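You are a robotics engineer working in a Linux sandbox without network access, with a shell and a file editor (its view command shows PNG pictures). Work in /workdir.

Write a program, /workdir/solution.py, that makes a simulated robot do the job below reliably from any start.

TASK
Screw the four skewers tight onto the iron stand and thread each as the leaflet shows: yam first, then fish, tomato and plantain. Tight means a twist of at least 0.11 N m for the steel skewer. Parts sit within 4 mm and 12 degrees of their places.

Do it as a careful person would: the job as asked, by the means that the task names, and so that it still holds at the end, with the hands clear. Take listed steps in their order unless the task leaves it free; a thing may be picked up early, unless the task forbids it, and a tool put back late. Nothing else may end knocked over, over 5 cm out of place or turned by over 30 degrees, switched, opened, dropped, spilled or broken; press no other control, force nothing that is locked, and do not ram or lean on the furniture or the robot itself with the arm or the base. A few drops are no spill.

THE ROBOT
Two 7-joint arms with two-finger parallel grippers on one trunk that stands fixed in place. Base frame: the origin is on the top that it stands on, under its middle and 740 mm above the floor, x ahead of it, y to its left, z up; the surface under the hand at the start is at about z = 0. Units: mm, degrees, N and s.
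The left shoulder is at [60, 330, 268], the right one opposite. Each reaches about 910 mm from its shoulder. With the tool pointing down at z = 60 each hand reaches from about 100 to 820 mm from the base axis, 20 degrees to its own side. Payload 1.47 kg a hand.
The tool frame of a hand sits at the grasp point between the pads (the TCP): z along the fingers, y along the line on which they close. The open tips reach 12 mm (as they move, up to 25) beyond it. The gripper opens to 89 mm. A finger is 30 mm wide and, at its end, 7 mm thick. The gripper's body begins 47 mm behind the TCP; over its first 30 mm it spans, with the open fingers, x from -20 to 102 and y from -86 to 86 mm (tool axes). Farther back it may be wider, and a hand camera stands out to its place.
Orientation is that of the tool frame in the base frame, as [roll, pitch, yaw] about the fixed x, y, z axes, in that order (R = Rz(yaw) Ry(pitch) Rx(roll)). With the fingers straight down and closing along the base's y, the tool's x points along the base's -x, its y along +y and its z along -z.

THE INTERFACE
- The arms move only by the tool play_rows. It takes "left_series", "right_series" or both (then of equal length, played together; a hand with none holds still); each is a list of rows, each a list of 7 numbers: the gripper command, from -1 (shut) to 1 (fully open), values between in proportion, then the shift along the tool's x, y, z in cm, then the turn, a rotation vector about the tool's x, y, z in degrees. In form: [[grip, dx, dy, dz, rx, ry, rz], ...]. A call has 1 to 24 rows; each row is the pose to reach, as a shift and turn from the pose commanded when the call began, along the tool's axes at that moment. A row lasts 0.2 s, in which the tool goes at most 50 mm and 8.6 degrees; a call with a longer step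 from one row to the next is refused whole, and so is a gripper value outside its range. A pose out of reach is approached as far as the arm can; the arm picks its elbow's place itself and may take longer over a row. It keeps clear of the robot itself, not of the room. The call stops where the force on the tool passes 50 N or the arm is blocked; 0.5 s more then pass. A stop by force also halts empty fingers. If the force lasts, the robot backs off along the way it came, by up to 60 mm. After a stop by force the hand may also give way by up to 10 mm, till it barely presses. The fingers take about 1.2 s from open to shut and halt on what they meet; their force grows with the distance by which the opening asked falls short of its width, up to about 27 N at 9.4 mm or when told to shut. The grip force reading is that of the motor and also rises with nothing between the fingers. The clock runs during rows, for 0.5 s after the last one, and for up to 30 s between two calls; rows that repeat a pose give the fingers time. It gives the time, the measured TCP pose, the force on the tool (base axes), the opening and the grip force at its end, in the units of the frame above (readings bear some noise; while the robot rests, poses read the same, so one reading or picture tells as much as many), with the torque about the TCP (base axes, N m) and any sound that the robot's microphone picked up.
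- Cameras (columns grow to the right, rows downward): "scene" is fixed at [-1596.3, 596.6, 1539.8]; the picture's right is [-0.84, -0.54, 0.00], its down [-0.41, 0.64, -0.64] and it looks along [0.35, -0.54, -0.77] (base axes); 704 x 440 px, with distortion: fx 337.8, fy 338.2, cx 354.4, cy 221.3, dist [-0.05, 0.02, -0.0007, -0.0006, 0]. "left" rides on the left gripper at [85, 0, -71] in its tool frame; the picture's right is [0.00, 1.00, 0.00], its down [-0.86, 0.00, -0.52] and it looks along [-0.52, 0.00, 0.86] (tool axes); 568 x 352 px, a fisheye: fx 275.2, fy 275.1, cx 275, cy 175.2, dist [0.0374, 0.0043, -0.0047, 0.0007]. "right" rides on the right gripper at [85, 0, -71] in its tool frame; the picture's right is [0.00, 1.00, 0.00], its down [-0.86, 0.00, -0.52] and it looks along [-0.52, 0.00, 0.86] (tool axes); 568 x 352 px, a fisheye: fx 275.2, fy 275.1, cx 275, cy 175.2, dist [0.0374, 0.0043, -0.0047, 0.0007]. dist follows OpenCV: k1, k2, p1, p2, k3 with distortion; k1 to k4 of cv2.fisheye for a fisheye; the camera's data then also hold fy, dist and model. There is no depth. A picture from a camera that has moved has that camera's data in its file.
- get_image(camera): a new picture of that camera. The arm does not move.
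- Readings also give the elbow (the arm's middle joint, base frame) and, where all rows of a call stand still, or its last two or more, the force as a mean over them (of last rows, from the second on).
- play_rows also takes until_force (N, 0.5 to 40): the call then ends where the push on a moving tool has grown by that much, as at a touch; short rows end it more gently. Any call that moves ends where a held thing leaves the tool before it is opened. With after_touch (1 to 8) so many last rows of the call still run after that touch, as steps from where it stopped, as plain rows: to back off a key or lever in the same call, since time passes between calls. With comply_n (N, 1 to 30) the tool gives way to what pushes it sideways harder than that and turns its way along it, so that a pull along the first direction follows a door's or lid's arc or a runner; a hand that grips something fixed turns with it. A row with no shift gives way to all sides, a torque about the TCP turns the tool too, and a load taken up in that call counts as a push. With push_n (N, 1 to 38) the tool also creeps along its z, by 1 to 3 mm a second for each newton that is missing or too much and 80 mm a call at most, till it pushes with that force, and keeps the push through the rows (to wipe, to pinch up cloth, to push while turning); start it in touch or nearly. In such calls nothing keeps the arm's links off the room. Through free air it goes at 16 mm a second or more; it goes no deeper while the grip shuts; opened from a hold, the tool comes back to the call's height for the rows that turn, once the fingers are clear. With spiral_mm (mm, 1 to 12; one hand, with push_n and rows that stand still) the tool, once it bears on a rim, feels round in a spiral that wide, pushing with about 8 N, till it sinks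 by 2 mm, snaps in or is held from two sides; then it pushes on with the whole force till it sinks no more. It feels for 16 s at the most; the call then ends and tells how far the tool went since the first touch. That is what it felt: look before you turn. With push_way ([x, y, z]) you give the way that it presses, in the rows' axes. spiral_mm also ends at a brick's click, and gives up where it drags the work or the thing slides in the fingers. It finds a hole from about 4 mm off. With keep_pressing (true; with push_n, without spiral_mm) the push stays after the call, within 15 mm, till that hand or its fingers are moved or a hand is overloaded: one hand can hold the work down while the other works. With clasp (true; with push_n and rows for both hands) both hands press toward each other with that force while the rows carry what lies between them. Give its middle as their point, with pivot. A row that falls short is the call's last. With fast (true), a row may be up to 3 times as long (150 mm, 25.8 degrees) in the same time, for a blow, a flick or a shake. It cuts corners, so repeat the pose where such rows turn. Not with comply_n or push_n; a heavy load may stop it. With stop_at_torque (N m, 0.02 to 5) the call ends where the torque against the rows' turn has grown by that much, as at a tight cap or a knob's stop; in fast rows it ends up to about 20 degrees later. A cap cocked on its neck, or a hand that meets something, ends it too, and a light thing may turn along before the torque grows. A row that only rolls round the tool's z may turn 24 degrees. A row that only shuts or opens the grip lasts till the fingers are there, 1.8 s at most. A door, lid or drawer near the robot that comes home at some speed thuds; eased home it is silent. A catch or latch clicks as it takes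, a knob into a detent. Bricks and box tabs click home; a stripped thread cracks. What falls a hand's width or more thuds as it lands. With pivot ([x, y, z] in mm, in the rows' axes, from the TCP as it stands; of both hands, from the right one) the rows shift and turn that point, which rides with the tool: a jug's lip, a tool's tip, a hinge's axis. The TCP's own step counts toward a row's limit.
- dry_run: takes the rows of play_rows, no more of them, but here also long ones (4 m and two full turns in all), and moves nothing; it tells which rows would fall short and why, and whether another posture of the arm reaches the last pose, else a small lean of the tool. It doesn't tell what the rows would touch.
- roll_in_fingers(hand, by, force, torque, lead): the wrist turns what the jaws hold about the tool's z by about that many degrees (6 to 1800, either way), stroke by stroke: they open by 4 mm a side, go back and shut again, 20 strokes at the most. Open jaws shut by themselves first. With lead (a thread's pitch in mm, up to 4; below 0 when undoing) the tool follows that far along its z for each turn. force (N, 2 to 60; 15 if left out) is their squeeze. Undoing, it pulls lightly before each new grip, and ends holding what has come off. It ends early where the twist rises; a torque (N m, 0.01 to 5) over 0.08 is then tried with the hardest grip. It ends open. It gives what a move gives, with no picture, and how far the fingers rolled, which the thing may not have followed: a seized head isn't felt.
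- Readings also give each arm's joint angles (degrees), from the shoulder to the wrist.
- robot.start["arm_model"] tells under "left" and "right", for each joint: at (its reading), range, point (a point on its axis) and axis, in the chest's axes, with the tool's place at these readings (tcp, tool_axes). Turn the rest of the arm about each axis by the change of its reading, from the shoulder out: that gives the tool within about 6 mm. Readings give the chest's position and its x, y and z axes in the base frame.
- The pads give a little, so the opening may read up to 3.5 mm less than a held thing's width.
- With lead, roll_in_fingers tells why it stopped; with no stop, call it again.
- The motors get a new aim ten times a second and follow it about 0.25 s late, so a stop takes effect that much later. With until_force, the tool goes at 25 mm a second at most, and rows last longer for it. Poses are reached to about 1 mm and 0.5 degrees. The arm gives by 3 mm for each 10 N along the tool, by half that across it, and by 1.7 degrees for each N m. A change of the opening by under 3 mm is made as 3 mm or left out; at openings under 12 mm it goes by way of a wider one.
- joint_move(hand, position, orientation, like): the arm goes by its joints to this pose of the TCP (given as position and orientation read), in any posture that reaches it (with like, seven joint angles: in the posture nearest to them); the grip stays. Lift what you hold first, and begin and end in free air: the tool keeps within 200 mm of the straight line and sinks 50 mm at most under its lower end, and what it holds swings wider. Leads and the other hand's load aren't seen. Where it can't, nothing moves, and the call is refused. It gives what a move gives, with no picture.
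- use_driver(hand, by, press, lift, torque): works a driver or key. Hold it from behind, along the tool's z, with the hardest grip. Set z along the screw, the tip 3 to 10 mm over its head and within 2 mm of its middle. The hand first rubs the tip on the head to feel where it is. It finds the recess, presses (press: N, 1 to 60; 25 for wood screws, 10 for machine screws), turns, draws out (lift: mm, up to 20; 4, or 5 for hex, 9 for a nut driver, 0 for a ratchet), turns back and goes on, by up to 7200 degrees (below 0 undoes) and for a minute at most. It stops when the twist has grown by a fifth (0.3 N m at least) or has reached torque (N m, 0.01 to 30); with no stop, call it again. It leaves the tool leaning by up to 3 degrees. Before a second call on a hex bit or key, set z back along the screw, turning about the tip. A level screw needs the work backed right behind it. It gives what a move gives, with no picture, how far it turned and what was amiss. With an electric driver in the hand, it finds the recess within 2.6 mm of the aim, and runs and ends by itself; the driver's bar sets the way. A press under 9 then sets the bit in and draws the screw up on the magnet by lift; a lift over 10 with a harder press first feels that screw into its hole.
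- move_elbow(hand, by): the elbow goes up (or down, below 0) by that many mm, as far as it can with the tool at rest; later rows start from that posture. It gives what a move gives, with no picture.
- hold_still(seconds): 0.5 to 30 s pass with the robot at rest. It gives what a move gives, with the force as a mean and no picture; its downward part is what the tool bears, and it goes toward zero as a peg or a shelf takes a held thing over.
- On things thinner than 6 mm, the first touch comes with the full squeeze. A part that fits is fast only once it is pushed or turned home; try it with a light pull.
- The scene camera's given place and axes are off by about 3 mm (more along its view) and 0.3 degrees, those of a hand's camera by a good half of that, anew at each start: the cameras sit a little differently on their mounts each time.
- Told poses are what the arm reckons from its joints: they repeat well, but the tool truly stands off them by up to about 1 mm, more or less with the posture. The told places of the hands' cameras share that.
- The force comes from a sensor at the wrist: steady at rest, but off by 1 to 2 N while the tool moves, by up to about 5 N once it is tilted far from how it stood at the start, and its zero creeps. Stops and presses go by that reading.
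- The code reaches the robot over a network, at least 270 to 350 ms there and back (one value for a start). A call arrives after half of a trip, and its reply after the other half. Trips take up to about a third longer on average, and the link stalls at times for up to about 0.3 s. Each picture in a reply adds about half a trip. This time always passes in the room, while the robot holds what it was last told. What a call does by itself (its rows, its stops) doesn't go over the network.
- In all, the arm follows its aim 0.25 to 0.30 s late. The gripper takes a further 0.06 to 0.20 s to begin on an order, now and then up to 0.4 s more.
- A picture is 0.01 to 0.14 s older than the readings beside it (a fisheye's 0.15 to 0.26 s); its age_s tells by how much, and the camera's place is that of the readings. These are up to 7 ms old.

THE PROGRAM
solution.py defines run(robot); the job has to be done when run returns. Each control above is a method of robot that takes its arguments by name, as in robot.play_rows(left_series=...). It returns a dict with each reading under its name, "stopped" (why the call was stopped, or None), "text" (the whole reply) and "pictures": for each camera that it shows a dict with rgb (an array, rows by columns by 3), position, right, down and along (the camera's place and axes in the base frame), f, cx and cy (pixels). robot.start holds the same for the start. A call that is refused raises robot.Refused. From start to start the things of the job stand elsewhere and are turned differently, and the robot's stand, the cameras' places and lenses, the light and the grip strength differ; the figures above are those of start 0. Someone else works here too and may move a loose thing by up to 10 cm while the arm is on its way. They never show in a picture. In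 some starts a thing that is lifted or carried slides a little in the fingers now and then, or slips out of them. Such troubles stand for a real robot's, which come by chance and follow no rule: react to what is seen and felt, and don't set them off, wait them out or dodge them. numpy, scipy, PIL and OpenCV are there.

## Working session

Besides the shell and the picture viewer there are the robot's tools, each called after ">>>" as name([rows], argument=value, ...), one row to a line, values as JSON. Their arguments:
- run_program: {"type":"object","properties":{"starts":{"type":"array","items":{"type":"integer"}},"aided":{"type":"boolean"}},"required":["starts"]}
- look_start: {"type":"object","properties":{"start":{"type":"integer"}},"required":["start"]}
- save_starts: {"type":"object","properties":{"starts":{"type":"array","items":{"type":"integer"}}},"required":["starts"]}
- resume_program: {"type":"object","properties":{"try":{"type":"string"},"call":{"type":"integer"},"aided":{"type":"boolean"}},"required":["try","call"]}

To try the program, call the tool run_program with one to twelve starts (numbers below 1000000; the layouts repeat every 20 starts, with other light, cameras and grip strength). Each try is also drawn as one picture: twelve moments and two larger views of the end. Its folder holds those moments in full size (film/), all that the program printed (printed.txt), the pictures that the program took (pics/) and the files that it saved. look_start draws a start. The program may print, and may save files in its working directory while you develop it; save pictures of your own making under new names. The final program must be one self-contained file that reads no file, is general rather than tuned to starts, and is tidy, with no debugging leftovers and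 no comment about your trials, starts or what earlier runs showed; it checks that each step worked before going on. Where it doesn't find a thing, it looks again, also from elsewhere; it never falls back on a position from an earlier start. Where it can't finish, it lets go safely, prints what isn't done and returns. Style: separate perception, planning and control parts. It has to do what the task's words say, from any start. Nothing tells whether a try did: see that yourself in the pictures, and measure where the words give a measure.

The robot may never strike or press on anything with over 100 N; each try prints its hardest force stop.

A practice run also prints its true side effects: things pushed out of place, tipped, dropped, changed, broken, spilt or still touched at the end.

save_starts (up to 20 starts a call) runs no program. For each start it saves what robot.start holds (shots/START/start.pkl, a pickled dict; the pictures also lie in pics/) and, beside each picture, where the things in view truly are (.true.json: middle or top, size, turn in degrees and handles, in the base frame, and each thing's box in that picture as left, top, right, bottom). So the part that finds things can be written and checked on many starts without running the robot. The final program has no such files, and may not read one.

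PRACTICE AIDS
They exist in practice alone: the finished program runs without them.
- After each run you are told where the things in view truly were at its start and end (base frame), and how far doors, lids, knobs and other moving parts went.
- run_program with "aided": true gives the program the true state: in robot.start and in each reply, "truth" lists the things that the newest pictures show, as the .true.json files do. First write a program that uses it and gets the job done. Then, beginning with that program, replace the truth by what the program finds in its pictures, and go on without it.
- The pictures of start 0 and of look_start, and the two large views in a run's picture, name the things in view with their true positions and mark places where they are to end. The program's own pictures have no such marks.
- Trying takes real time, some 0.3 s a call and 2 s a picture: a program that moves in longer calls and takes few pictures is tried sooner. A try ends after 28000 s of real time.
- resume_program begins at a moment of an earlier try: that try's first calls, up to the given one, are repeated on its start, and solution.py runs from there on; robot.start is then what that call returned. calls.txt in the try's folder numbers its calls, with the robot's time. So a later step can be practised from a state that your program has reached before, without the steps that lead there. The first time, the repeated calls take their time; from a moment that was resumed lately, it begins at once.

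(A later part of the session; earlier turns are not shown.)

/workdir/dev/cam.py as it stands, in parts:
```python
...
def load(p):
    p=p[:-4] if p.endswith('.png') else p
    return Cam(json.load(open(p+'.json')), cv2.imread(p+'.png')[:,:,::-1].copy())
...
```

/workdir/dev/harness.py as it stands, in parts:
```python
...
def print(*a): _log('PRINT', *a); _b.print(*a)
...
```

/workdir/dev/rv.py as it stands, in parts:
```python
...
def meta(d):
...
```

View /workdir/runs/069_start578/film.png

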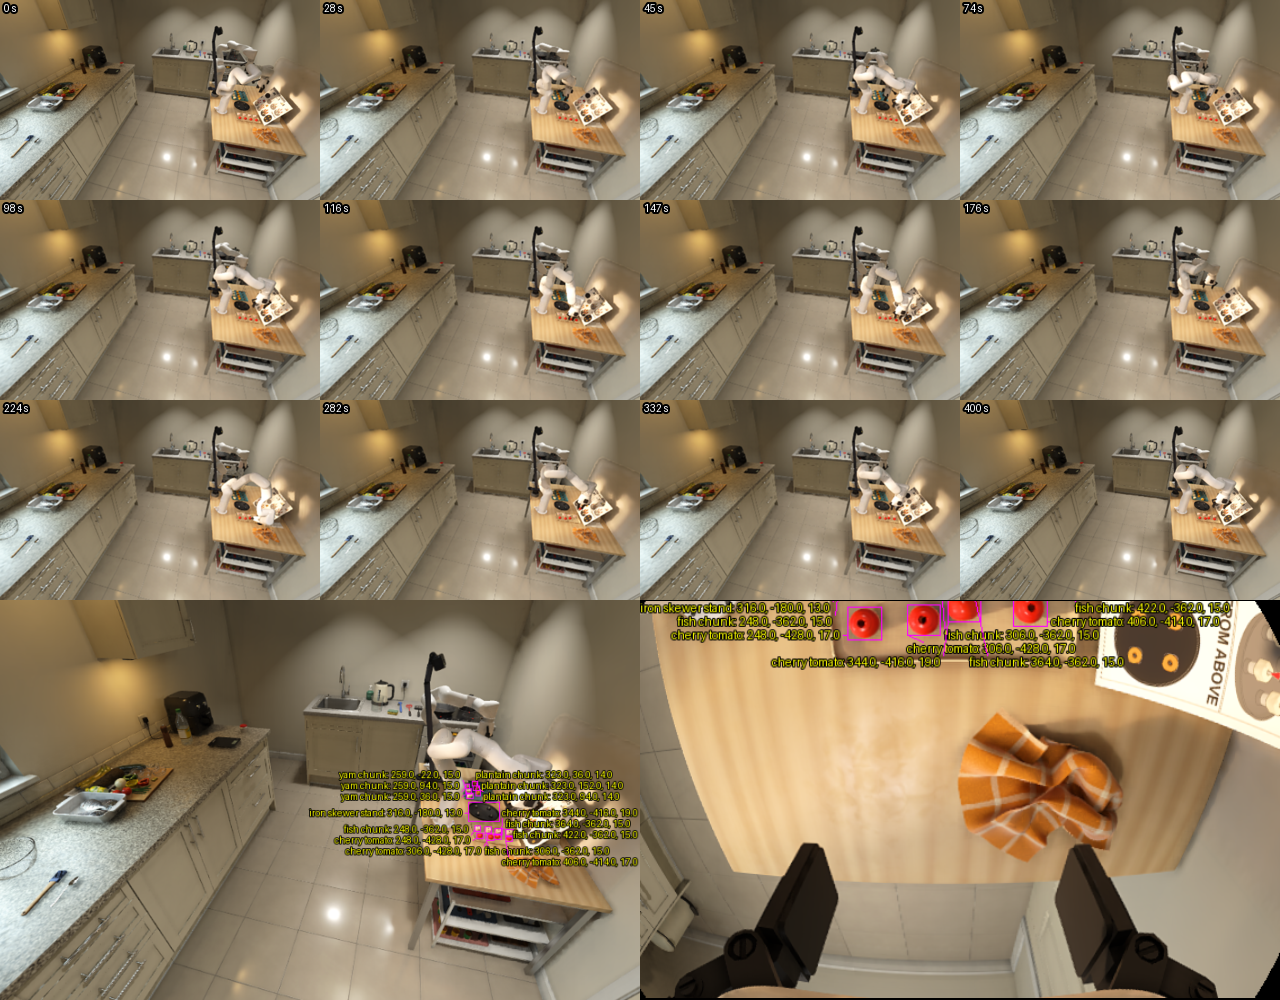

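```bash
cd /workdir; tail -12 runs/069_start578/log.txt | cut -c1-260; tail -14 runs/069_start578/calls.txt | cut -c1-220; grep -h "set_down (left" runs/068*/log.txt | cut -c1-200; tail -14 runs/067_start569/calls.txt | cut -c1-200
```

```text
 365.0 #224 PRINT A piece of tomato has tipped over; laying it flat again.
 365.0 #224 find_tipped (tomato) -> tomato@[ 342.5 -416.5]/94 q0.89 tilt 90 true cher [344.0, -416.0, 19.0] yaw 6 tilt 90 cher [406.0, -414.0, 17.0] yaw 37 tilt 180
 365.0 #224 HOOK no grip
 378.6 #231 step 30.0 gap 31.6 sq 3.6
 378.6 #231 grip_piece (left, Grip(plantain@[322.4 -22.2]/0 q1.96 60 lean 0 open 47)) -> None pos [323.3 -21.6  29.6] F [ 0.   0.7 -0.5] gap 31.6 sq 3.6 q [ 12  20  40 134 -25  32 -49]
 384.1 #234 STOP stopped in row 3 (left hand): the force on the tool passed its limit at 81 N (the readings are from after the stop); the
 384.1 #234 HOOK the left hand stopped in row 3 (left hand): the force on the tool passed its limit at 81 N (the readings are from after the stop); the commanded pose is now the measured one
 385.3 #235 PRINT Stopped: the left hand stands off its pose.
 396.6 #243 move_elbow left [-20. -16.  66. 121.  15.  66. -52.] [338.1, -13.1, 241.5]
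 396.6 #243 TEXT left hand out of reach, approached as far as the arm can: row 1
 400.0 #244 PRINT Not done: skewer 1 is not tight; skewer 1 lacks yam, fish, tomato, plantain; skewer 2 is not tight; skewer 2 lacks yam, fish, tomato, plantain; skewer 3 is not tight; skewer 3 lacks yam, fish, tomato, plantain; skewer 4 is not on the stand an
 400.0 #244 END cpu 10
231 378.6 s play_rows
232 380.0 s play_rows
233 382.8 s play_rows
234 384.1 s play_rows
235 385.3 s play_rows
236 386.5 s play_rows
237 387.7 s play_rows
238 388.7 s play_rows
239 390.1 s play_rows
240 391.4 s play_rows
241 394.2 s play_rows
242 395.4 s play_rows
243 396.6 s move_elbow
244 400.0 s play_rows
 707.9 #369 set_down (left, Pose([268.  -20.9  31. ] 99 0)) -> None pos [268.6 -19.8 191.7] F [ 0.4  0.  -0.1] gap 43.2 sq 0.1 q [ 66  -9  -6 133  -1  56 -21]
 929.6 #503 set_down (left, Pose([263.5  46.4  31.9] 72 52)) -> None pos [263.1  47.2 192.1] F [0.2 0.4 0.5] gap 43.5 sq 0.1 q [  44  -28  -15  160   60   53 -120]
 627.0 #317 set_down (left, Pose([250.4  19.5  31. ] 179 0)) -> None pos [250.   20.  191.5] F [ 0.7  0.2 -0.6] gap 43.6 sq 0.1 q [ 53 -18   6 142   2  56  55]
 844.7 #450 set_down (left, Pose([259.3  31.5  31.9] 54 52)) -> None pos [259.1  31.5 191.4] F [-0.1  0.4 -0.2] gap 43.6 sq 0.1 q [  96  -35  -64  151   28   49 -109]
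 740.2 #402 set_down (left, Pose([257.2 -32.   31. ] 58 0)) -> None pos [257.6 -31.1 192.2] F [-0.4 -0.1  0. ] gap 43.5 sq 0.1 q [ 52  -9   9 132   2  56 -62]
 955.0 #538 set_down (left, Pose([262.6  45.   31.9] 72 52)) -> None pos [262.9  46.5 191.9] F [-0.5  0.3  0.4] gap 43.5 sq 0.1 q [  41  -27  -12  160   62   54 -120]
1851.6 #1102 set_down (left, Pose([325.5 104.   31.9] 72 52)) -> None pos [324.9 105.6 191.3] F [-0.6  0.5  0.3] gap 44.8 sq 0.1 q [  15  -17   -4  151   56   69 -130]
 625.2 #320 set_down (left, Pose([266.   36.7  31. ] 51 0)) -> None pos [266.1  37.6 192.1] F [0.1 0.3 0.1] gap 43.1 sq 0.0 q [ 60 -19  -4 143  -2  57 -72]
 850.5 #461 set_down (left, Pose([262.3  -9.7  31.9] 72 52)) -> None pos [261.5  -9.3 192.2] F [-0.1 -0.2  0.4] gap 43.6 sq 0.0 q [  45  -20   -5  155   71   49 -120]
136 240.9 s play_rows
137 242.2 s play_rows
138 244.2 s play_rows
139 245.5 s play_rows
140 246.6 s play_rows
141 248.0 s move_elbow
142 250.0 s play_rows
143 252.5 s play_rows
144 256.9 s play_rows
145 258.4 s play_rows
146 260.2 s play_rows
147 261.5 s play_rows
148 262.8 s play_rows
149 265.8 s play_rows
```

```bash
cd /workdir; python3 - <<'EOF'
import re,glob,collections,numpy as np,json
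D=collections.defaultdict(list)
for f in glob.glob('runs/0[56]*/log.txt'):
    if f[5:8] < '058' or f[5:8] in ('061','062','063','064','065'): continue
    for l in open(f):
        m=re.search(r'hole_in_hand \((\w+), (\w+)@.* gap ([\d.]+) sq ([\d.]+)',l)
        if m: D[m[2]].append((float(m[4]),float(m[3]),f[5:17]))
for k,v in D.items():
    a=np.array([x[0] for x in v]); print(k,len(a),np.percentile(a,[0,5,25,50,75,95,100]).round(1), sorted(v)[-3:])
M=json.load(open('runs/069_start577/meta.json'))
print([(m['n'],[t['centre'] for t in m['truth'] if t['name'][:3]=='che' and (t['tilt'] or 0)>20]) for m in M if 85<m['n']<112])
EOF
```

```text
yam 177 [3.  3.7 4.7 5.3 6.  6.9 7.9] [(7.7, 30.1, '060_start553'), (7.9, 30.4, '058_start111'), (7.9, 30.4, '060_start547')]
fish 172 [2.8 3.4 4.2 5.  5.7 6.8 8.4] [(7.9, 28.8, '060_start549'), (8.0, 29.1, '058_start113'), (8.4, 28.9, '066_start566')]
tomato 170 [3.4 3.8 4.3 4.8 5.4 6.5 7.1] [(6.9, 28.1, '068_start573'), (7.1, 28.1, '058_start111'), (7.1, 28.1, '058_start115')]
plantain 168 [3.2 3.7 4.5 5.2 5.7 6.9 7.8] [(7.6, 31.5, '066_start565'), (7.6, 31.7, '060_start547'), (7.8, 31.7, '058_start111')]
[(87, [[358.0, -431.0, 19.0]]), (89, [[358.0, -431.0, 19.0]]), (92, [[358.0, -431.0, 19.0]]), (103, [[376.0, -407.0, 19.0]]), (105, [[376.0, -407.0, 19.0]]), (107, [[376.0, -407.0, 19.0]])]
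```

```bash
cd /workdir; ls; wc -l src/*.py; cat build.sh; awk 'length>120' src/*.py; cp -r src dev/src_069
```

```text
build.sh
dev
pics
runs
shots
solution.py
src
start0
  100 src/p0_head.py
  158 src/p1_view.py
  128 src/p2_stand.py
  275 src/p3_parts.py
  266 src/p4_plan.py
  167 src/p5_hand.py
  770 src/p6_job.py
 1864 total
#!/bin/bash
# usage: build.sh [extra files appended]
cd /workdir; cat src/p*.py "$@" > solution.py; python3 -c "import ast;ast.parse(open('solution.py').read())"; wc -l solution.py
```

```bash
cd /workdir; cat src/p0_head.py src/p1_view.py src/p2_stand.py
```

```text
"""Screws four skewers onto the iron stand and threads yam, fish, tomato and plantain on each.

Units are mm, degrees, N and N m; places are in the robot's base frame unless said otherwise.
"""
from contextlib import suppress
from dataclasses import dataclass, field, replace
from functools import lru_cache

import cv2
import numpy as np
from scipy import ndimage, optimize
from scipy.spatial.transform import Rotation

# ======================================================================================
# The things of the job
# ======================================================================================

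TRAY_FLOOR, TRAY_MARGIN = 4.0, 30.0

RIM_RADIUS, RIM_HEIGHT = 92.0, 18.0
STUD_CIRCLE, STUD_TOP, BOSS_TOP = 55.0, 26.0, 16.0
IRON_COLOUR = np.array([0.0, -0.07, -0.16])  # The logs of red, green and blue over red, in an average camera.

SKEWER_LENGTH, ROD_RADIUS = 124.0, 2.5
FOOT_RADIUS, FOOT_HEIGHT = 11.0, 16.0
HOLE_RADIUS = 3.75
MOUNTED_TIP = BOSS_TOP + SKEWER_LENGTH


@dataclass(frozen=True)
class Food:
    name: str
    width: float
    height: float
    square: bool
    gentle_opening: float
    wider_by: float = 0.0


YAM = Food("yam", 31.0, 22.0, True, 28.2)
FISH = Food("fish", 29.0, 21.0, True, 26.7, wider_by=3.2)
TOMATO = Food("tomato", 29.0, 26.0, False, 26.3)
PLANTAIN = Food("plantain", 33.0, 20.0, False, 30.0)
LAYERS = (YAM, FISH, TOMATO, PLANTAIN)

# ======================================================================================
# Geometry
# ======================================================================================

UP = np.array([0.0, 0.0, 1.0])
NUDGES = np.array([(0, 0), (1, 0), (-1, 0), (0, 1), (0, -1), (1, 1), (-1, -1), (1, -1), (-1, 1),
                   (2, 0), (-2, 0), (0, 2), (0, -2)], float)


def turn(axis, degrees):
    return Rotation.from_euler(axis, degrees, degrees=True).as_matrix()


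def hand_axes(yaw, lean=0.0):
    """Tool axes with the fingers down. A positive lean lifts the camera's side of the hand."""
    return turn("z", yaw) @ turn("y", lean) @ np.diag([-1.0, 1.0, -1.0])


def at(xy, z):
    return np.array([xy[0], xy[1], z], float)


def heading(degrees):
    radians = np.radians(degrees)
    return np.stack([np.cos(radians), np.sin(radians)], -1)


def bearing(vector):
    return float(np.degrees(np.arctan2(vector[1], vector[0])))


def wrap(degrees, period=360.0):
    return (degrees + period / 2) % period - period / 2


def apart(a, b):
    return float(np.hypot(a[0] - b[0], a[1] - b[1]))


def lifted(xy, z):
    """Points of any shape (..., 2) put at the height z."""
    xy = np.asarray(xy, float)
    return np.concatenate([xy, np.broadcast_to(z, xy.shape[:-1])[..., None]], -1)


def hand_boxes(gap):
    """The hand as boxes (low corner, high corner) in its tool frame; the first four are the fingers."""
    inner, outer, knuckle = gap / 2, gap / 2 + 12, 57 + gap / 3
    boxes = [((-15, inner, -22), (15, outer, 25)), ((-15, -outer, -22), (15, -inner, 25)),
             ((-19, inner, -60), (19, knuckle, -22)), ((-19, -knuckle, -60), (19, -inner, -22)),
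             ((-20, -52, -130), (33, 52, -47)), ((-55, -30, -118), (-20, 30, -82)),
             ((33, -25, -98), (112, 25, -62))]
    return np.array(boxes, float)


# ======================================================================================
# Perception
# ======================================================================================


def camera_axes(picture):
    return Rotation.from_matrix(np.array([picture[key] for key in ("right", "down", "along")], float)).as_matrix()


@dataclass
class Mount:
    """A camera on its hand: told place and axes in the tool frame, their error (shift, turn), its colour cast."""
    place: np.ndarray
    axes: np.ndarray
    error: np.ndarray = field(default_factory=lambda: np.zeros(6))
    cast: np.ndarray = field(default_factory=lambda: np.zeros(3, np.float32))


def glare(logs):
    """How near log values are to burning out (0 to 1)."""
    return (np.exp(logs) / 261) ** 4


class View:
    """One picture of a hand's fisheye camera, tied to the pose and the opening of the hand at rest."""

    def __init__(self, picture, tcp, gap, mount):
        rgb = np.asarray(picture["rgb"], np.float32)
        self.grey = rgb.mean(2)
        self.raw = np.log(cv2.GaussianBlur(rgb, (0, 0), 0.7) + 6)
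        self.red = np.ascontiguousarray(self.raw[..., 0])
        self.focal = np.array([picture["f"], picture["fy"]], float)
        self.middle = np.array([picture["cx"], picture["cy"]], float)
        self.lens = np.array(picture["dist"], float)
        self.tcp, self.mount = np.array(tcp, float), mount
        self.tool_axes = camera_axes(picture).T @ mount.axes
        self.correct(mount.error)
        self.balance(mount.cast)
        self.clear = self._clear_of_hand(gap)

    def balance(self, cast):
        self.logs = self.raw - cast * (1 - 0.3 * glare(self.red))[..., None]

    def correct(self, error):
        self.place = self.from_tool(self.mount.place + error[:3])
        self.axes = Rotation.from_rotvec(error[3:], degrees=True).as_matrix() @ self.mount.axes @ self.tool_axes.T

    def _bend(self, angle):
        return angle * (1 + angle ** 2 * np.polyval(self.lens[::-1], angle ** 2))

    def pixels(self, points):
        local = (points - self.place) @ self.axes.T
        radius = np.hypot(local[..., 0], local[..., 1]) + 1e-9
        scale = self._bend(np.minimum(np.arctan2(radius, local[..., 2]), 1.5)) / radius
        return local[..., :2] * scale[..., None] * self.focal + self.middle

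    def rays(self, pixels):
        flat = (pixels - self.middle) / self.focal
        bent = np.hypot(flat[..., 0], flat[..., 1]) + 1e-9
        angle = bent
        for _ in range(8):
            angle = angle - (self._bend(angle) - bent) / 1.05
        return np.concatenate([flat * (np.sin(angle) / bent)[..., None], np.cos(angle)[..., None]], -1) @ self.axes

    def on_level(self, pixels, z):
        """Where the rays of these pixels cross the height z."""
        rays = self.rays(pixels)
        return self.place[:2] + rays[..., :2] * ((z - self.place[2]) / rays[..., 2])[..., None]

    def from_tool(self, points):
        return self.tcp + points @ self.tool_axes.T

    def to_tool(self, points):
        return (points - self.tcp) @ self.tool_axes

    def _clear_of_hand(self, gap):
        clear = np.ones(self.grey.shape, np.uint8)
        for low, high in hand_boxes(gap)[:5]:
            grid = np.stack(np.meshgrid(*np.linspace(low, high, 5).T), -1).reshape(-1, 3)
            outline = cv2.convexHull(self.pixels(self.from_tool(grid)).astype(np.int32))
            cv2.fillConvexPoly(clear, outline, 0)
        rows, columns = np.indices(clear.shape)
        clear[np.hypot(columns - self.middle[0], rows - self.middle[1]) > 1.05 * self.focal[0]] = 0
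        return cv2.erode(clear, np.ones((5, 5), np.uint8), borderValue=0).astype(np.float32)

    def sample(self, points, image):
        """The picture's values at these points, and whether each is in sight."""
        pixels = self.pixels(points).astype(np.float32)
        shape = pixels.shape[:-1]
        pixels = pixels.reshape(-1, shape[-1], 2)
        values = cv2.remap(image, pixels, None, cv2.INTER_LINEAR, borderMode=cv2.BORDER_REPLICATE)
        seen = cv2.remap(self.clear, pixels, None, cv2.INTER_NEAREST) > 0.5
        return values.reshape(shape + image.shape[2:]), seen.reshape(shape)

    def level_map(self, centre, reach, z, step, image):
        """The picture laid flat on the height z round a centre: places, values, in sight."""
        offsets = np.arange(-round(reach / step), round(reach / step) + 1) * step
        places = np.stack(np.meshgrid(centre[0] + offsets, centre[1] + offsets, indexing="ij"), -1)
        return (places, *self.sample(lifted(places, z), image))


def peak_offset(values, index):
    """The sub-sample shift of a peak, from the parabola through it and its neighbours."""
    if not 0 < index < len(values) - 1:
        return 0.0
    before, top, after = values[index - 1:index + 2]
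    return float(np.clip(0.5 * (after - before) / max(2 * top - before - after, 1e-9), -0.5, 0.5))


def ring_votes(view, image, near, reach, z, radii, soft, step):
    """For each place on a level, how much of a ring round it is lighter at the first radius than at the second."""
    places, values, seen = view.level_map(near, reach + max(radii), z, step, image)
    directions = heading(np.arange(0, 360, 15 if max(radii) < 30 else 6))
    votes = np.zeros(seen.shape)
    for direction in directions:
        first, second = (tuple(-np.round(direction * radius / step).astype(int)) for radius in radii)
        contrast = np.roll(values, first, (0, 1)) - np.roll(values, second, (0, 1))
        votes += np.clip(contrast / soft, -1, 1) * (np.roll(seen, first, (0, 1)) & np.roll(seen, second, (0, 1)))
    votes[np.abs(places - near[:2]).max(-1) > reach] = -len(directions)
    return places, votes / len(directions)


def peaks(places, votes, least, window):
    """The places of the local maxima of at least this many votes, the best first."""
    votes = ndimage.gaussian_filter(votes, 0.6)
    top = (votes >= least) & (votes == ndimage.maximum_filter(votes, window))
    return places[top][np.argsort(-votes[top])]


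def edge_step(view, image, outlines, normals, z, width=1.2):
    """Values just inside outlines (..., n, 2) less those just outside; zero where out of sight."""
    inner, inner_seen = view.sample(lifted(outlines - width * normals, z), image)
    outer, outer_seen = view.sample(lifted(outlines + width * normals, z), image)
    seen = inner_seen & outer_seen
    return (inner - outer) * (seen if image.ndim == 2 else seen[..., None])


def climb(score, start, steps):
    """The best place, and its score, of a function that takes many places (n, d) at once; by ever finer grids."""
    best, steps = np.array(start, float), np.array(steps, float)
    grid = np.stack(np.meshgrid(*[np.arange(-3, 4)] * len(best)), -1).reshape(-1, len(best))
    for scale in (1.0, 0.33, 0.11):
        trials = best + grid * steps * scale
        scores = score(trials)
        best = trials[np.argmax(scores)]
    return best, float(scores.max())


def fit_disc(view, image, near, z, radius, soft):
    """The centre of a disc that is lighter than its surround, and how much of its outline shows (0 to 1)."""
    normals = heading(np.arange(0, 360, 7.5))

    def score(centres):
        return np.tanh(edge_step(view, image, centres[:, None] + radius * normals, normals, z) / soft).mean(1)

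    return climb(score, near[:2], [0.9, 0.9])


# ---- the stand -----------------------------------------------------------------------


@dataclass
class Stand:
    centre: np.ndarray
    yaw: float

    def stud(self, index):
        return self.centre + STUD_CIRCLE * heading(self.yaw + 45 + 90 * index)


def rim_pixels(view, centre):
    """Pixels of the rim's upper outer edge, wherever it borders on the lighter top."""
    directions = heading(np.arange(0, 360, 3.0))
    radii = RIM_RADIUS + np.arange(-9, 9.01, 0.25)
    grey, seen = view.sample(lifted(centre + directions[:, None] * radii[:, None], RIM_HEIGHT), view.grey)
    slope = ndimage.gaussian_filter1d(grey, 3, axis=1, order=1, mode="nearest")
    wall_hidden = directions @ (view.place[:2] - centre) < RIM_RADIUS
    edge = []
    for direction, profile, rise, usable in zip(directions, grey, slope, seen.all(1) & wall_hidden):
        index = 12 + int(np.argmax(rise[12:-12]))
        if usable and profile[index + 10:].mean() > 1.6 * profile[:index - 9].mean() + 6:
            edge.append(centre + direction * (radii[index] + 0.25 * peak_offset(rise, index)))
    return view.pixels(lifted(np.reshape(edge, (-1, 2)), RIM_HEIGHT))


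def rim_misfit(view, pixels, centre):
    return np.linalg.norm(view.on_level(pixels, RIM_HEIGHT) - centre, axis=1) - RIM_RADIUS


def locate_stand(view, near, reach=12.0):
    """The centre of the stand from its rim, or None where too little of the rim shows."""
    places, votes = ring_votes(view, view.red, near, reach, RIM_HEIGHT, (RIM_RADIUS + 6, RIM_RADIUS - 6), 0.6, 3.0)
    if votes.max() < 0.35:
        return None
    centre = places[np.unravel_index(np.argmax(votes), votes.shape)]
    for _ in range(2):
        pixels = rim_pixels(view, centre)
        if len(pixels) < 30:
            return None
        fit = optimize.least_squares(lambda x: rim_misfit(view, pixels, x[:2]) - x[2], [*centre, 0.0],
                                     loss="cauchy", f_scale=0.4)
        centre = fit.x[:2]
    return centre if np.sum(np.abs(fit.fun) < 1.0) >= 30 and abs(fit.x[2]) < 3.5 else None


def fit_camera_mount(views, near):
    """The camera's error on its mount and the stand's centre, from views of the rim with the hand turned."""
    rims = []
    for view in views:
        centre = locate_stand(view, near, 20.0)
        if centre is not None:
            rims.append((view, rim_pixels(view, centre)))
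    if len(rims) < max(3, len(views) - 1):
        return None
    usual_error = np.array([2.5, 2.5, 2.5, 0.2, 0.2, 0.2])

    def misfit(x):
        for view, _ in rims:
            view.correct(x[2:])
        rim = np.concatenate([rim_misfit(view, pixels, x[:2]) for view, pixels in rims])
        return np.concatenate([rim, 2.0 * x[2:] / usual_error])

    fit = optimize.least_squares(misfit, [*near, *np.zeros(6)], loss="soft_l1", f_scale=1.0)
    if np.median(np.abs(misfit(fit.x))) > 0.6:
        return None
    return fit.x[2:], fit.x[:2]


def ring_colours(view, centre, radii, z):
    """Log colours (n, 3) on rings round a centre."""
    rings = centre + np.array(radii)[:, None, None] * heading(np.arange(0, 360, 10))
    return view.sample(lifted(rings, z), view.logs)[0].reshape(-1, 3)


def colour_cast(views, centre):
    """What to take off a camera's log colours so that the dish shows the colour of iron."""
    rings = lifted(centre + np.arange(5.0, 36.0, 10.0)[:, None, None] * heading(np.arange(0, 360, 5)), 6.0)
    dish = np.mean([view.sample(rings, view.raw)[0] for view in views], (0, 1, 2))
    return np.float32(0.85 * (dish - dish[0] - IRON_COLOUR))


def stud_shine(view, studs):
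    """How strongly a bare steel stud shows on the dark dish at each of these places (n, 2)."""
    rings = studs[:, None] + np.concatenate([radius * heading(np.arange(0, 360, 45)) for radius in (1.0, 2.5, 8.0)])
    shine = 0.0
    for z in np.linspace(BOSS_TOP + 3, STUD_TOP, 4):
        light, seen = view.sample(lifted(rings, z), view.red)
        shine += seen.all(1) * np.clip(light[:, :16] - np.median(light[:, 16:], 1)[:, None], 0, 0.8).mean(1)
    return shine / 2


def rod_edges(view, places, lowest, tip):
    """How strongly both edges of an upright rod show at each of these places (n, 2), from a height to its tip."""
    away = places - view.place[:2]
    across = (away / np.linalg.norm(away, axis=1)[:, None])[:, None, ::-1] * [1, -1]
    heights = np.linspace(lowest + 3, tip - 8, 16)
    edges = []
    for side in (across, -across):
        outline = np.repeat(places[:, None] + ROD_RADIUS * side, len(heights), 1)
        edges.append(np.tanh(np.linalg.norm(edge_step(view, view.logs, outline, side, heights), axis=-1) / 0.5))
    return np.minimum(*edges).mean(1)


def bears_skewer(views, stand, index):
    """Whether a skewer's bright foot shows on a stud, though the stand may have turned a little."""
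    def brightness(view, stud):
        foot = ring_colours(view, stud, [6.0, 8.0], BOSS_TOP + FOOT_HEIGHT + 1.5)
        return np.median(foot[:, 0]) - np.median(ring_colours(view, stud, [22.0, 25.0], 6.0)[:, 0])

    studs = [replace(stand, yaw=stand.yaw + turned).stud(index) for turned in (-5.0, 0.0, 5.0)]
    return max(np.mean([brightness(view, stud) for view in views]) for stud in studs) > 0.4


def stand_yaw(views, centre, near, reach, stack_tops):
    """The stand's turn, and the evidence for it, from its bare studs (stack top None) and its skewers."""
    yaws = near + np.arange(-reach, reach + 0.01, 0.25)
    evidence = np.zeros(len(yaws))
    for view in views:
        for index, top in enumerate(stack_tops):
            studs = centre + STUD_CIRCLE * heading(yaws + 45 + 90 * index)
            side_on = np.clip(np.linalg.norm(studs - view.place[:2], axis=1) / 60, 0, 1)
            evidence += stud_shine(view, studs) if top is None else side_on * rod_edges(view, studs, top, MOUNTED_TIP)
    evidence = ndimage.gaussian_filter1d(evidence, 3, mode="nearest") / len(views)
    return float(yaws[np.argmax(evidence)]), float(evidence.max() - np.median(evidence))
```

```bash
cd /workdir; cat src/p3_parts.py
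```

```text
# ---- loose skewers and pieces of food --------------------------------------------------


LEAST_OUTLINE = {YAM: 0.55, FISH: 0.33, TOMATO: 0.75, PLANTAIN: 0.6}
PLAIN_PIECE = 1.25
FALLEN_LEVEL = FOOT_RADIUS + TRAY_FLOOR / 2


@dataclass(eq=False)
class Skewer:
    place: np.ndarray
    quality: float
    floor: float = TRAY_FLOOR


@dataclass(eq=False)
class Fallen:
    """A skewer on its side: the middle of its foot, and the way that its tip points."""
    place: np.ndarray
    yaw: float
    quality: float


@dataclass(eq=False)
class Piece:
    """The hole of a tipped piece is tilted from the upright, away from the heading of its yaw."""
    food: Food
    place: np.ndarray
    yaw: float
    quality: float
    pinkness: float = 0.0
    tint: tuple = ()
    floor: float = TRAY_FLOOR
    tilt: float = 0.0


def steel_on_tray(view):
    """Light where steel shows against the teal tray or shade."""
    return 2 * view.red - view.logs[..., 1]


def steel_on_wood(view):
    """Light where steel shows against the wooden top."""
    return view.logs[..., 2] - view.red


def tints(logs):
    """Warmth (red over green) and yellowness (green over blue) of log colours."""
    return logs[..., 0] - logs[..., 1], logs[..., 1] - logs[..., 2]


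def find_standing_skewers(view, steel, near, reach):
    """The upright skewers, found by the tops of their feet in an image that shows steel light."""
    z = TRAY_FLOOR + FOOT_HEIGHT
    places, votes = ring_votes(view, steel, near, reach, z, (FOOT_RADIUS - 3, FOOT_RADIUS + 3), 0.35, 1.5)
    found = []
    for guess in peaks(places, votes, 0.55, 13):
        centre, quality = fit_disc(view, steel, guess, z, FOOT_RADIUS, 0.25)
        warmth, yellowness = tints(np.median(ring_colours(view, centre, [6.0, 8.0], z), 0))
        if quality > 0.55 and -0.12 < warmth < 0.25 and yellowness < 0.35:
            if rod_edges(view, centre + 0.75 * NUDGES, z + 5, TRAY_FLOOR + SKEWER_LENGTH).max() > 0.5:
                found.append(Skewer(centre, quality))
    return found


def fit_fallen(view, steel, near):
    """The skewer on its side that best fits a foot seen near a place."""
    def score(poses):
        feet, along, across = poses[:, None, :2], heading(poses[:, 2:]), heading(poses[:, 2:] + 90)

        def edge(lengths, offsets, outward, runs, soft):
            outline = feet + np.reshape(lengths, (-1, 1)) * along + np.reshape(offsets, (-1, 1)) * across
            step = edge_step(view, steel, outline, outward, FALLEN_LEVEL, 2.0)
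            return np.tanh(step.reshape(len(poses), runs, -1).mean(2) / soft)

        # The foot's flanks mirror the ground, so they are sampled twice as far apart as the other edges.
        rod = np.minimum(*(edge(np.linspace(13, 85, 30), s * ROD_RADIUS, s * across, 5, 0.06) for s in (1, -1)))
        sides = np.minimum(*(edge(np.linspace(-6, 6, 7), s * 10.0, 2 * s * across, 1, 0.08) for s in (1, -1)))
        ends = sum(edge(s * FOOT_HEIGHT / 2, [-8, -7, -6, 6, 7, 8], s * along, 1, 0.12) for s in (1, -1))
        foot = 0.5 * sides[:, 0] + 0.25 * ends[:, 0]
        return 0.3 * (rod.mean(1) + foot) + 0.4 * np.minimum(rod.mean(1), foot)

    poses = np.array([(*near + 2.0 * nudge, yaw) for nudge in NUDGES for yaw in range(0, 360, 2)])
    best, quality = climb(score, poses[np.argmax(score(poses))], [1.2, 1.2, 1.2])
    teal = max(0.0, 0.05 - np.percentile(tints(ring_colours(view, best[:2], [6.5], FALLEN_LEVEL))[0], 25))
    return Fallen(best[:2], best[2], quality - teal)


def find_fallen_skewers(view, near, reach):
    """The skewers that lie on their sides. Steel is warmer than the teal tray and less yellow than wood or food."""
    found = []
    for steel in (np.subtract(*tints(view.logs)), steel_on_wood(view)):
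        places, votes = ring_votes(view, steel, near, reach, FALLEN_LEVEL, (5.0, 17.0), 0.08, 1.5)
        found += [fit_fallen(view, steel, guess) for guess in peaks(places, votes, 0.5, 13)
                  if abs(np.median(tints(ring_colours(view, guess, [3.0, 6.0], FALLEN_LEVEL))[0]) - 0.1) < 0.25]
    return [fallen for fallen in found if fallen.quality > 0.45]


def food_round(view, hole, z, pale):
    """The food whose colours lie round a hole (or None), and how pink it is. Pale flesh is taken as told."""
    logs = ring_colours(view, hole, [5.0, 7.0, 9.0, 11.0, 13.0], z)
    if np.percentile(np.subtract(*tints(logs)) + 0.15 * glare(logs[:, 0]), 90) > 0.44:
        return TOMATO, 0.0
    logs = ring_colours(view, hole, [6.5, 8.0, 9.5, 11.0], z)
    warmths, yellows = tints(logs)
    red, warmth, yellowness = np.median(logs[:, 0]), np.median(warmths), np.median(yellows)
    if np.mean(np.abs(logs[:, 0] - red) < 0.4) < 0.88 or min(warmth + 0.05, yellowness) < -0.08 * glare(red):
        return None, 0.0
    marbling = np.percentile(warmths, 90) - np.percentile(warmths, 10)
    return PLANTAIN if yellowness > 0.48 - 0.13 * glare(red) else pale, float(warmth + 2 * marbling - yellowness)


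def side_outline(food, yaws):
    """Points and outward normals (yaws, n, 2) round a piece, in four runs of equal length."""
    angles = np.arange(-41.25, 315, 7.5)
    if not food.square:
        normals = heading(angles + yaws[:, None])
        return food.width / 2 * normals, normals
    sides = np.round(angles / 90) * 90 + yaws[:, None]
    along = wrap(angles, 90) / 45 * 11.0
    return 15.2 * heading(sides) + along[:, None] * heading(sides + 90), heading(sides)


def fit_outline(view, food, centre):
    """The turn of a piece, and how much of its outline shows (0 to 1)."""
    yaws = np.arange(-45.0, 45.0, 3.0) if food.square else np.zeros(1)
    points, normals = side_outline(food, yaws)
    facing = np.sum(normals * (view.place[:2] - centre - points), -1) / (view.place[2] - TRAY_FLOOR)
    if food is TOMATO:
        z = TRAY_FLOOR + food.height / 2 - 5.5 * np.tanh(facing)
    else:
        z = TRAY_FLOOR + np.where(facing > 0, 3.0, food.height - 3)
    steps = np.stack([edge_step(view, view.logs, centre + points + slack * normals, normals, z, 1.5)
                      for slack in (-1.5, -0.5, 0.5, 1.5)])
    if food is FISH:
        warmth, yellowness = tints(steps)
        strength = np.tanh((warmth - yellowness) / 0.15)
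    else:
        strength = np.tanh(np.linalg.norm(steps, axis=-1) / 0.45)
    scores = strength.reshape(4, len(yaws), 4, -1).mean(3).max(0).mean(1)
    scores = ndimage.gaussian_filter1d(scores, 2.0, mode="wrap")
    return float(yaws[np.argmax(scores)]), float(scores.max())


def fit_hole(view, near, top, radius=HOLE_RADIUS):
    return fit_disc(view, -view.red, near, top - 1.0, radius, 0.25)


def find_pieces(view, near, reach, pale):
    """The pieces of food that lie with their holes upright."""
    z = TRAY_FLOOR + 22.0
    places, votes = ring_votes(view, view.red, near, reach, z, (7.0, 1.0), 0.4, 1.25)
    found = []
    for guess in peaks(places, votes, 0.7, 13):
        food, pinkness = food_round(view, guess, z, pale)
        if food is None:
            continue
        top = TRAY_FLOOR + food.height
        # Where the picture burns out, holes look smaller and too little of an outline is left to tell the turn.
        burnt = np.median(glare(ring_colours(view, guess, [8.0, 20.0], z)[:, 1])) ** 2
        centre, hole = fit_hole(view, view.on_level(view.pixels(at(guess, z)), top - 1), top, HOLE_RADIUS - burnt)
        if hole < 0.75:
            continue
        yaw, outline = fit_outline(view, food, centre)
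        if outline > LEAST_OUTLINE[food] * (1 - 0.85 * burnt):
            yaw = yaw if outline > LEAST_OUTLINE[food] else 0.0
            tint = tints(np.median(ring_colours(view, centre, [7.0, 9.0, 11.0], top), 0))
            found.append(Piece(food, centre, yaw, hole + outline, pinkness, tint))
    return found


def likeness(view, food, tint):
    """Light where the picture comes near a food's tint. The sides of the bright foods are more vivid still."""
    offs = np.stack(tints(view.logs), -1) - tint
    offs = np.minimum(offs, 0.0) if food in (TOMATO, PLANTAIN) else offs
    off = np.linalg.norm(offs * (0.55, 1.0), axis=-1) / (0.25 * np.hypot(*tint) + 0.04)
    return np.float32(1 / (1 + off ** 2))


def tipped_outline(food, yaws):
    """Points and outward normals (yaws, n, 2) round a piece on its side, as seen from above."""
    angles = np.arange(-41.25, 315, 7.5)
    along, across = np.abs(heading(angles)).T
    radii = np.minimum(food.height / along, (food.width + food.wider_by / 2) / (1.0 if food is TOMATO else across)) / 2
    return radii[:, None] * heading(angles + yaws), heading(angles + yaws)


def fit_tipped(view, image, food, near):
    """The piece on its side that best fits a patch of its colour."""
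    z = TRAY_FLOOR + (food.width - 6 if food.square else food.width / 2)

    def score(poses):
        points, normals = tipped_outline(food, poses[:, 2:])
        steps = edge_step(view, image, poses[:, None, :2] + points, normals, z, 1.8)
        sides = np.tanh(steps / 0.4).reshape(len(poses), 4, -1).mean(2)
        return 0.7 * sides.mean(1) + 0.3 * sides.min(1)

    poses = np.array([(*near + 2.0 * nudge, yaw) for nudge in NUDGES for yaw in range(0, 180, 10)])
    best, quality = climb(score, poses[np.argmax(score(poses))], [0.8, 0.8, 4.0])
    piece = Piece(food, best[:2], best[2], quality, tilt=90.0)
    if food is TOMATO:  # It also comes to rest half way over, and then shows its hole.
        places, votes = ring_votes(view, view.red, piece.place, 11.0, z + 9, (4.5, 1.0), 0.4, 0.75)
        for hole in peaks(places, votes, 0.75, 9)[:1]:
            sine = min(apart(hole, piece.place) / (food.height / 2 - 1.3), 1.0)
            piece.yaw, piece.tilt = bearing(piece.place - hole), float(np.degrees(np.arcsin(sine)))
    return piece


def find_tipped(view, food, tint, near, reach):
    """The patches of a food's tint and size, each taken for a piece that has tipped over."""
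    image, z = likeness(view, food, tint), TRAY_FLOOR + 20.0
    places, votes = ring_votes(view, image, near, reach, z, (7.0, 22.0), 0.35, 1.5)
    found = [fit_tipped(view, image, food, guess) for guess in peaks(places, votes, 0.5, 15)
             if np.mean(colour_match(ring_colours(view, guess, [3.0, 6.0, 9.0], z), food)) > 0.5]
    return [piece for piece in found if piece.quality > 0.15]


def beyond(outline, place):
    """How far a place lies outside an outline; without one, nothing lies outside."""
    return 0.0 if outline is None else -cv2.pointPolygonTest(outline, place.tolist(), True)


def on_its_floor(view, thing, tray):
    """Parts are sought at a tray's level; one found beyond the tray's outline lies lower, on the bare top."""
    if beyond(tray, thing.place) < TRAY_MARGIN:
        return thing
    top = FOOT_HEIGHT if isinstance(thing, Skewer) else thing.food.height
    return replace(thing, place=view.on_level(view.pixels(at(thing.place, TRAY_FLOOR + top)), top), floor=0.0)


def slide_of_held(view, offset, guesses):
    """How far a held piece has slid down from the tool offset of its top's middle; None where no hole shows."""
    fits = []
    for slide in guesses:
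        top = view.from_tool(offset + slide * UP)
        centre, quality = fit_hole(view, top, top[2])
        fits.append((quality, view.to_tool(at(centre, top[2] - 1.0))))
    quality, seen = max(fits, key=lambda fit: fit[0])
    camera = view.to_tool(view.place)
    hole = camera + (seen - camera) * (offset[0] - camera[0]) / (seen[0] - camera[0])
    return hole[2] - 1.0 - offset[2] if quality > 0.55 else None


def colour_match(logs, food):
    """Which of these log colours could be this food's."""
    warmth, yellowness = tints(logs)
    slack = 0.2 * glare(logs[:, 0])
    if food is TOMATO:
        return warmth > 0.9 - slack
    if food is PLANTAIN:
        return (yellowness > 0.6 - slack) & (warmth > 0.1 - slack) & (warmth < 0.85)
    if food is FISH:
        return (warmth > 0.03 - slack) & (warmth < 0.7) & (yellowness < warmth + 0.1)
    return (warmth > -0.05 - slack) & (warmth < 0.3) & (yellowness > warmth + 0.1 - slack) & (yellowness < 0.6)


def shows_on_skewer(view, food, stud, top):
    """The share of a ring round a skewer, at the height of a piece's top, that has the food's colour."""
    radii = {TOMATO: [8.0, 10.0, 12.0], PLANTAIN: [6.0, 8.5, 11.0]}.get(food, [9.0, 11.0, 13.0])
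    logs = ring_colours(view, stud, radii, top - 7 if food is TOMATO else top)
    dish = np.percentile(ring_colours(view, stud, [20.0, 24.0], BOSS_TOP)[:, 0], 25)
    return float(np.mean(colour_match(logs, food) & (logs[:, 0] > dish + 0.5)))


def turn_on_skewer(view, food, stud, top):
    """The turn of a square piece on a skewer, from the three edges of its top that border on the dark dish."""
    yaws = np.arange(-45.0, 45.0)
    points, normals = side_outline(food, yaws)
    far = normals @ (view.place[:2] - stud) < 0.5 * apart(view.place, stud)
    steps = np.stack([far * edge_step(view, view.grey, stud + points + slack * normals, normals, top - 3, 1.3)
                      for slack in np.arange(-3, 3.1, 0.5)])
    scores = steps.reshape(len(steps), len(yaws), 4, -1).mean(3).max(0).sum(1)
    return float(yaws[np.argmax(ndimage.gaussian_filter1d(scores, 2.0, mode="wrap"))])
```

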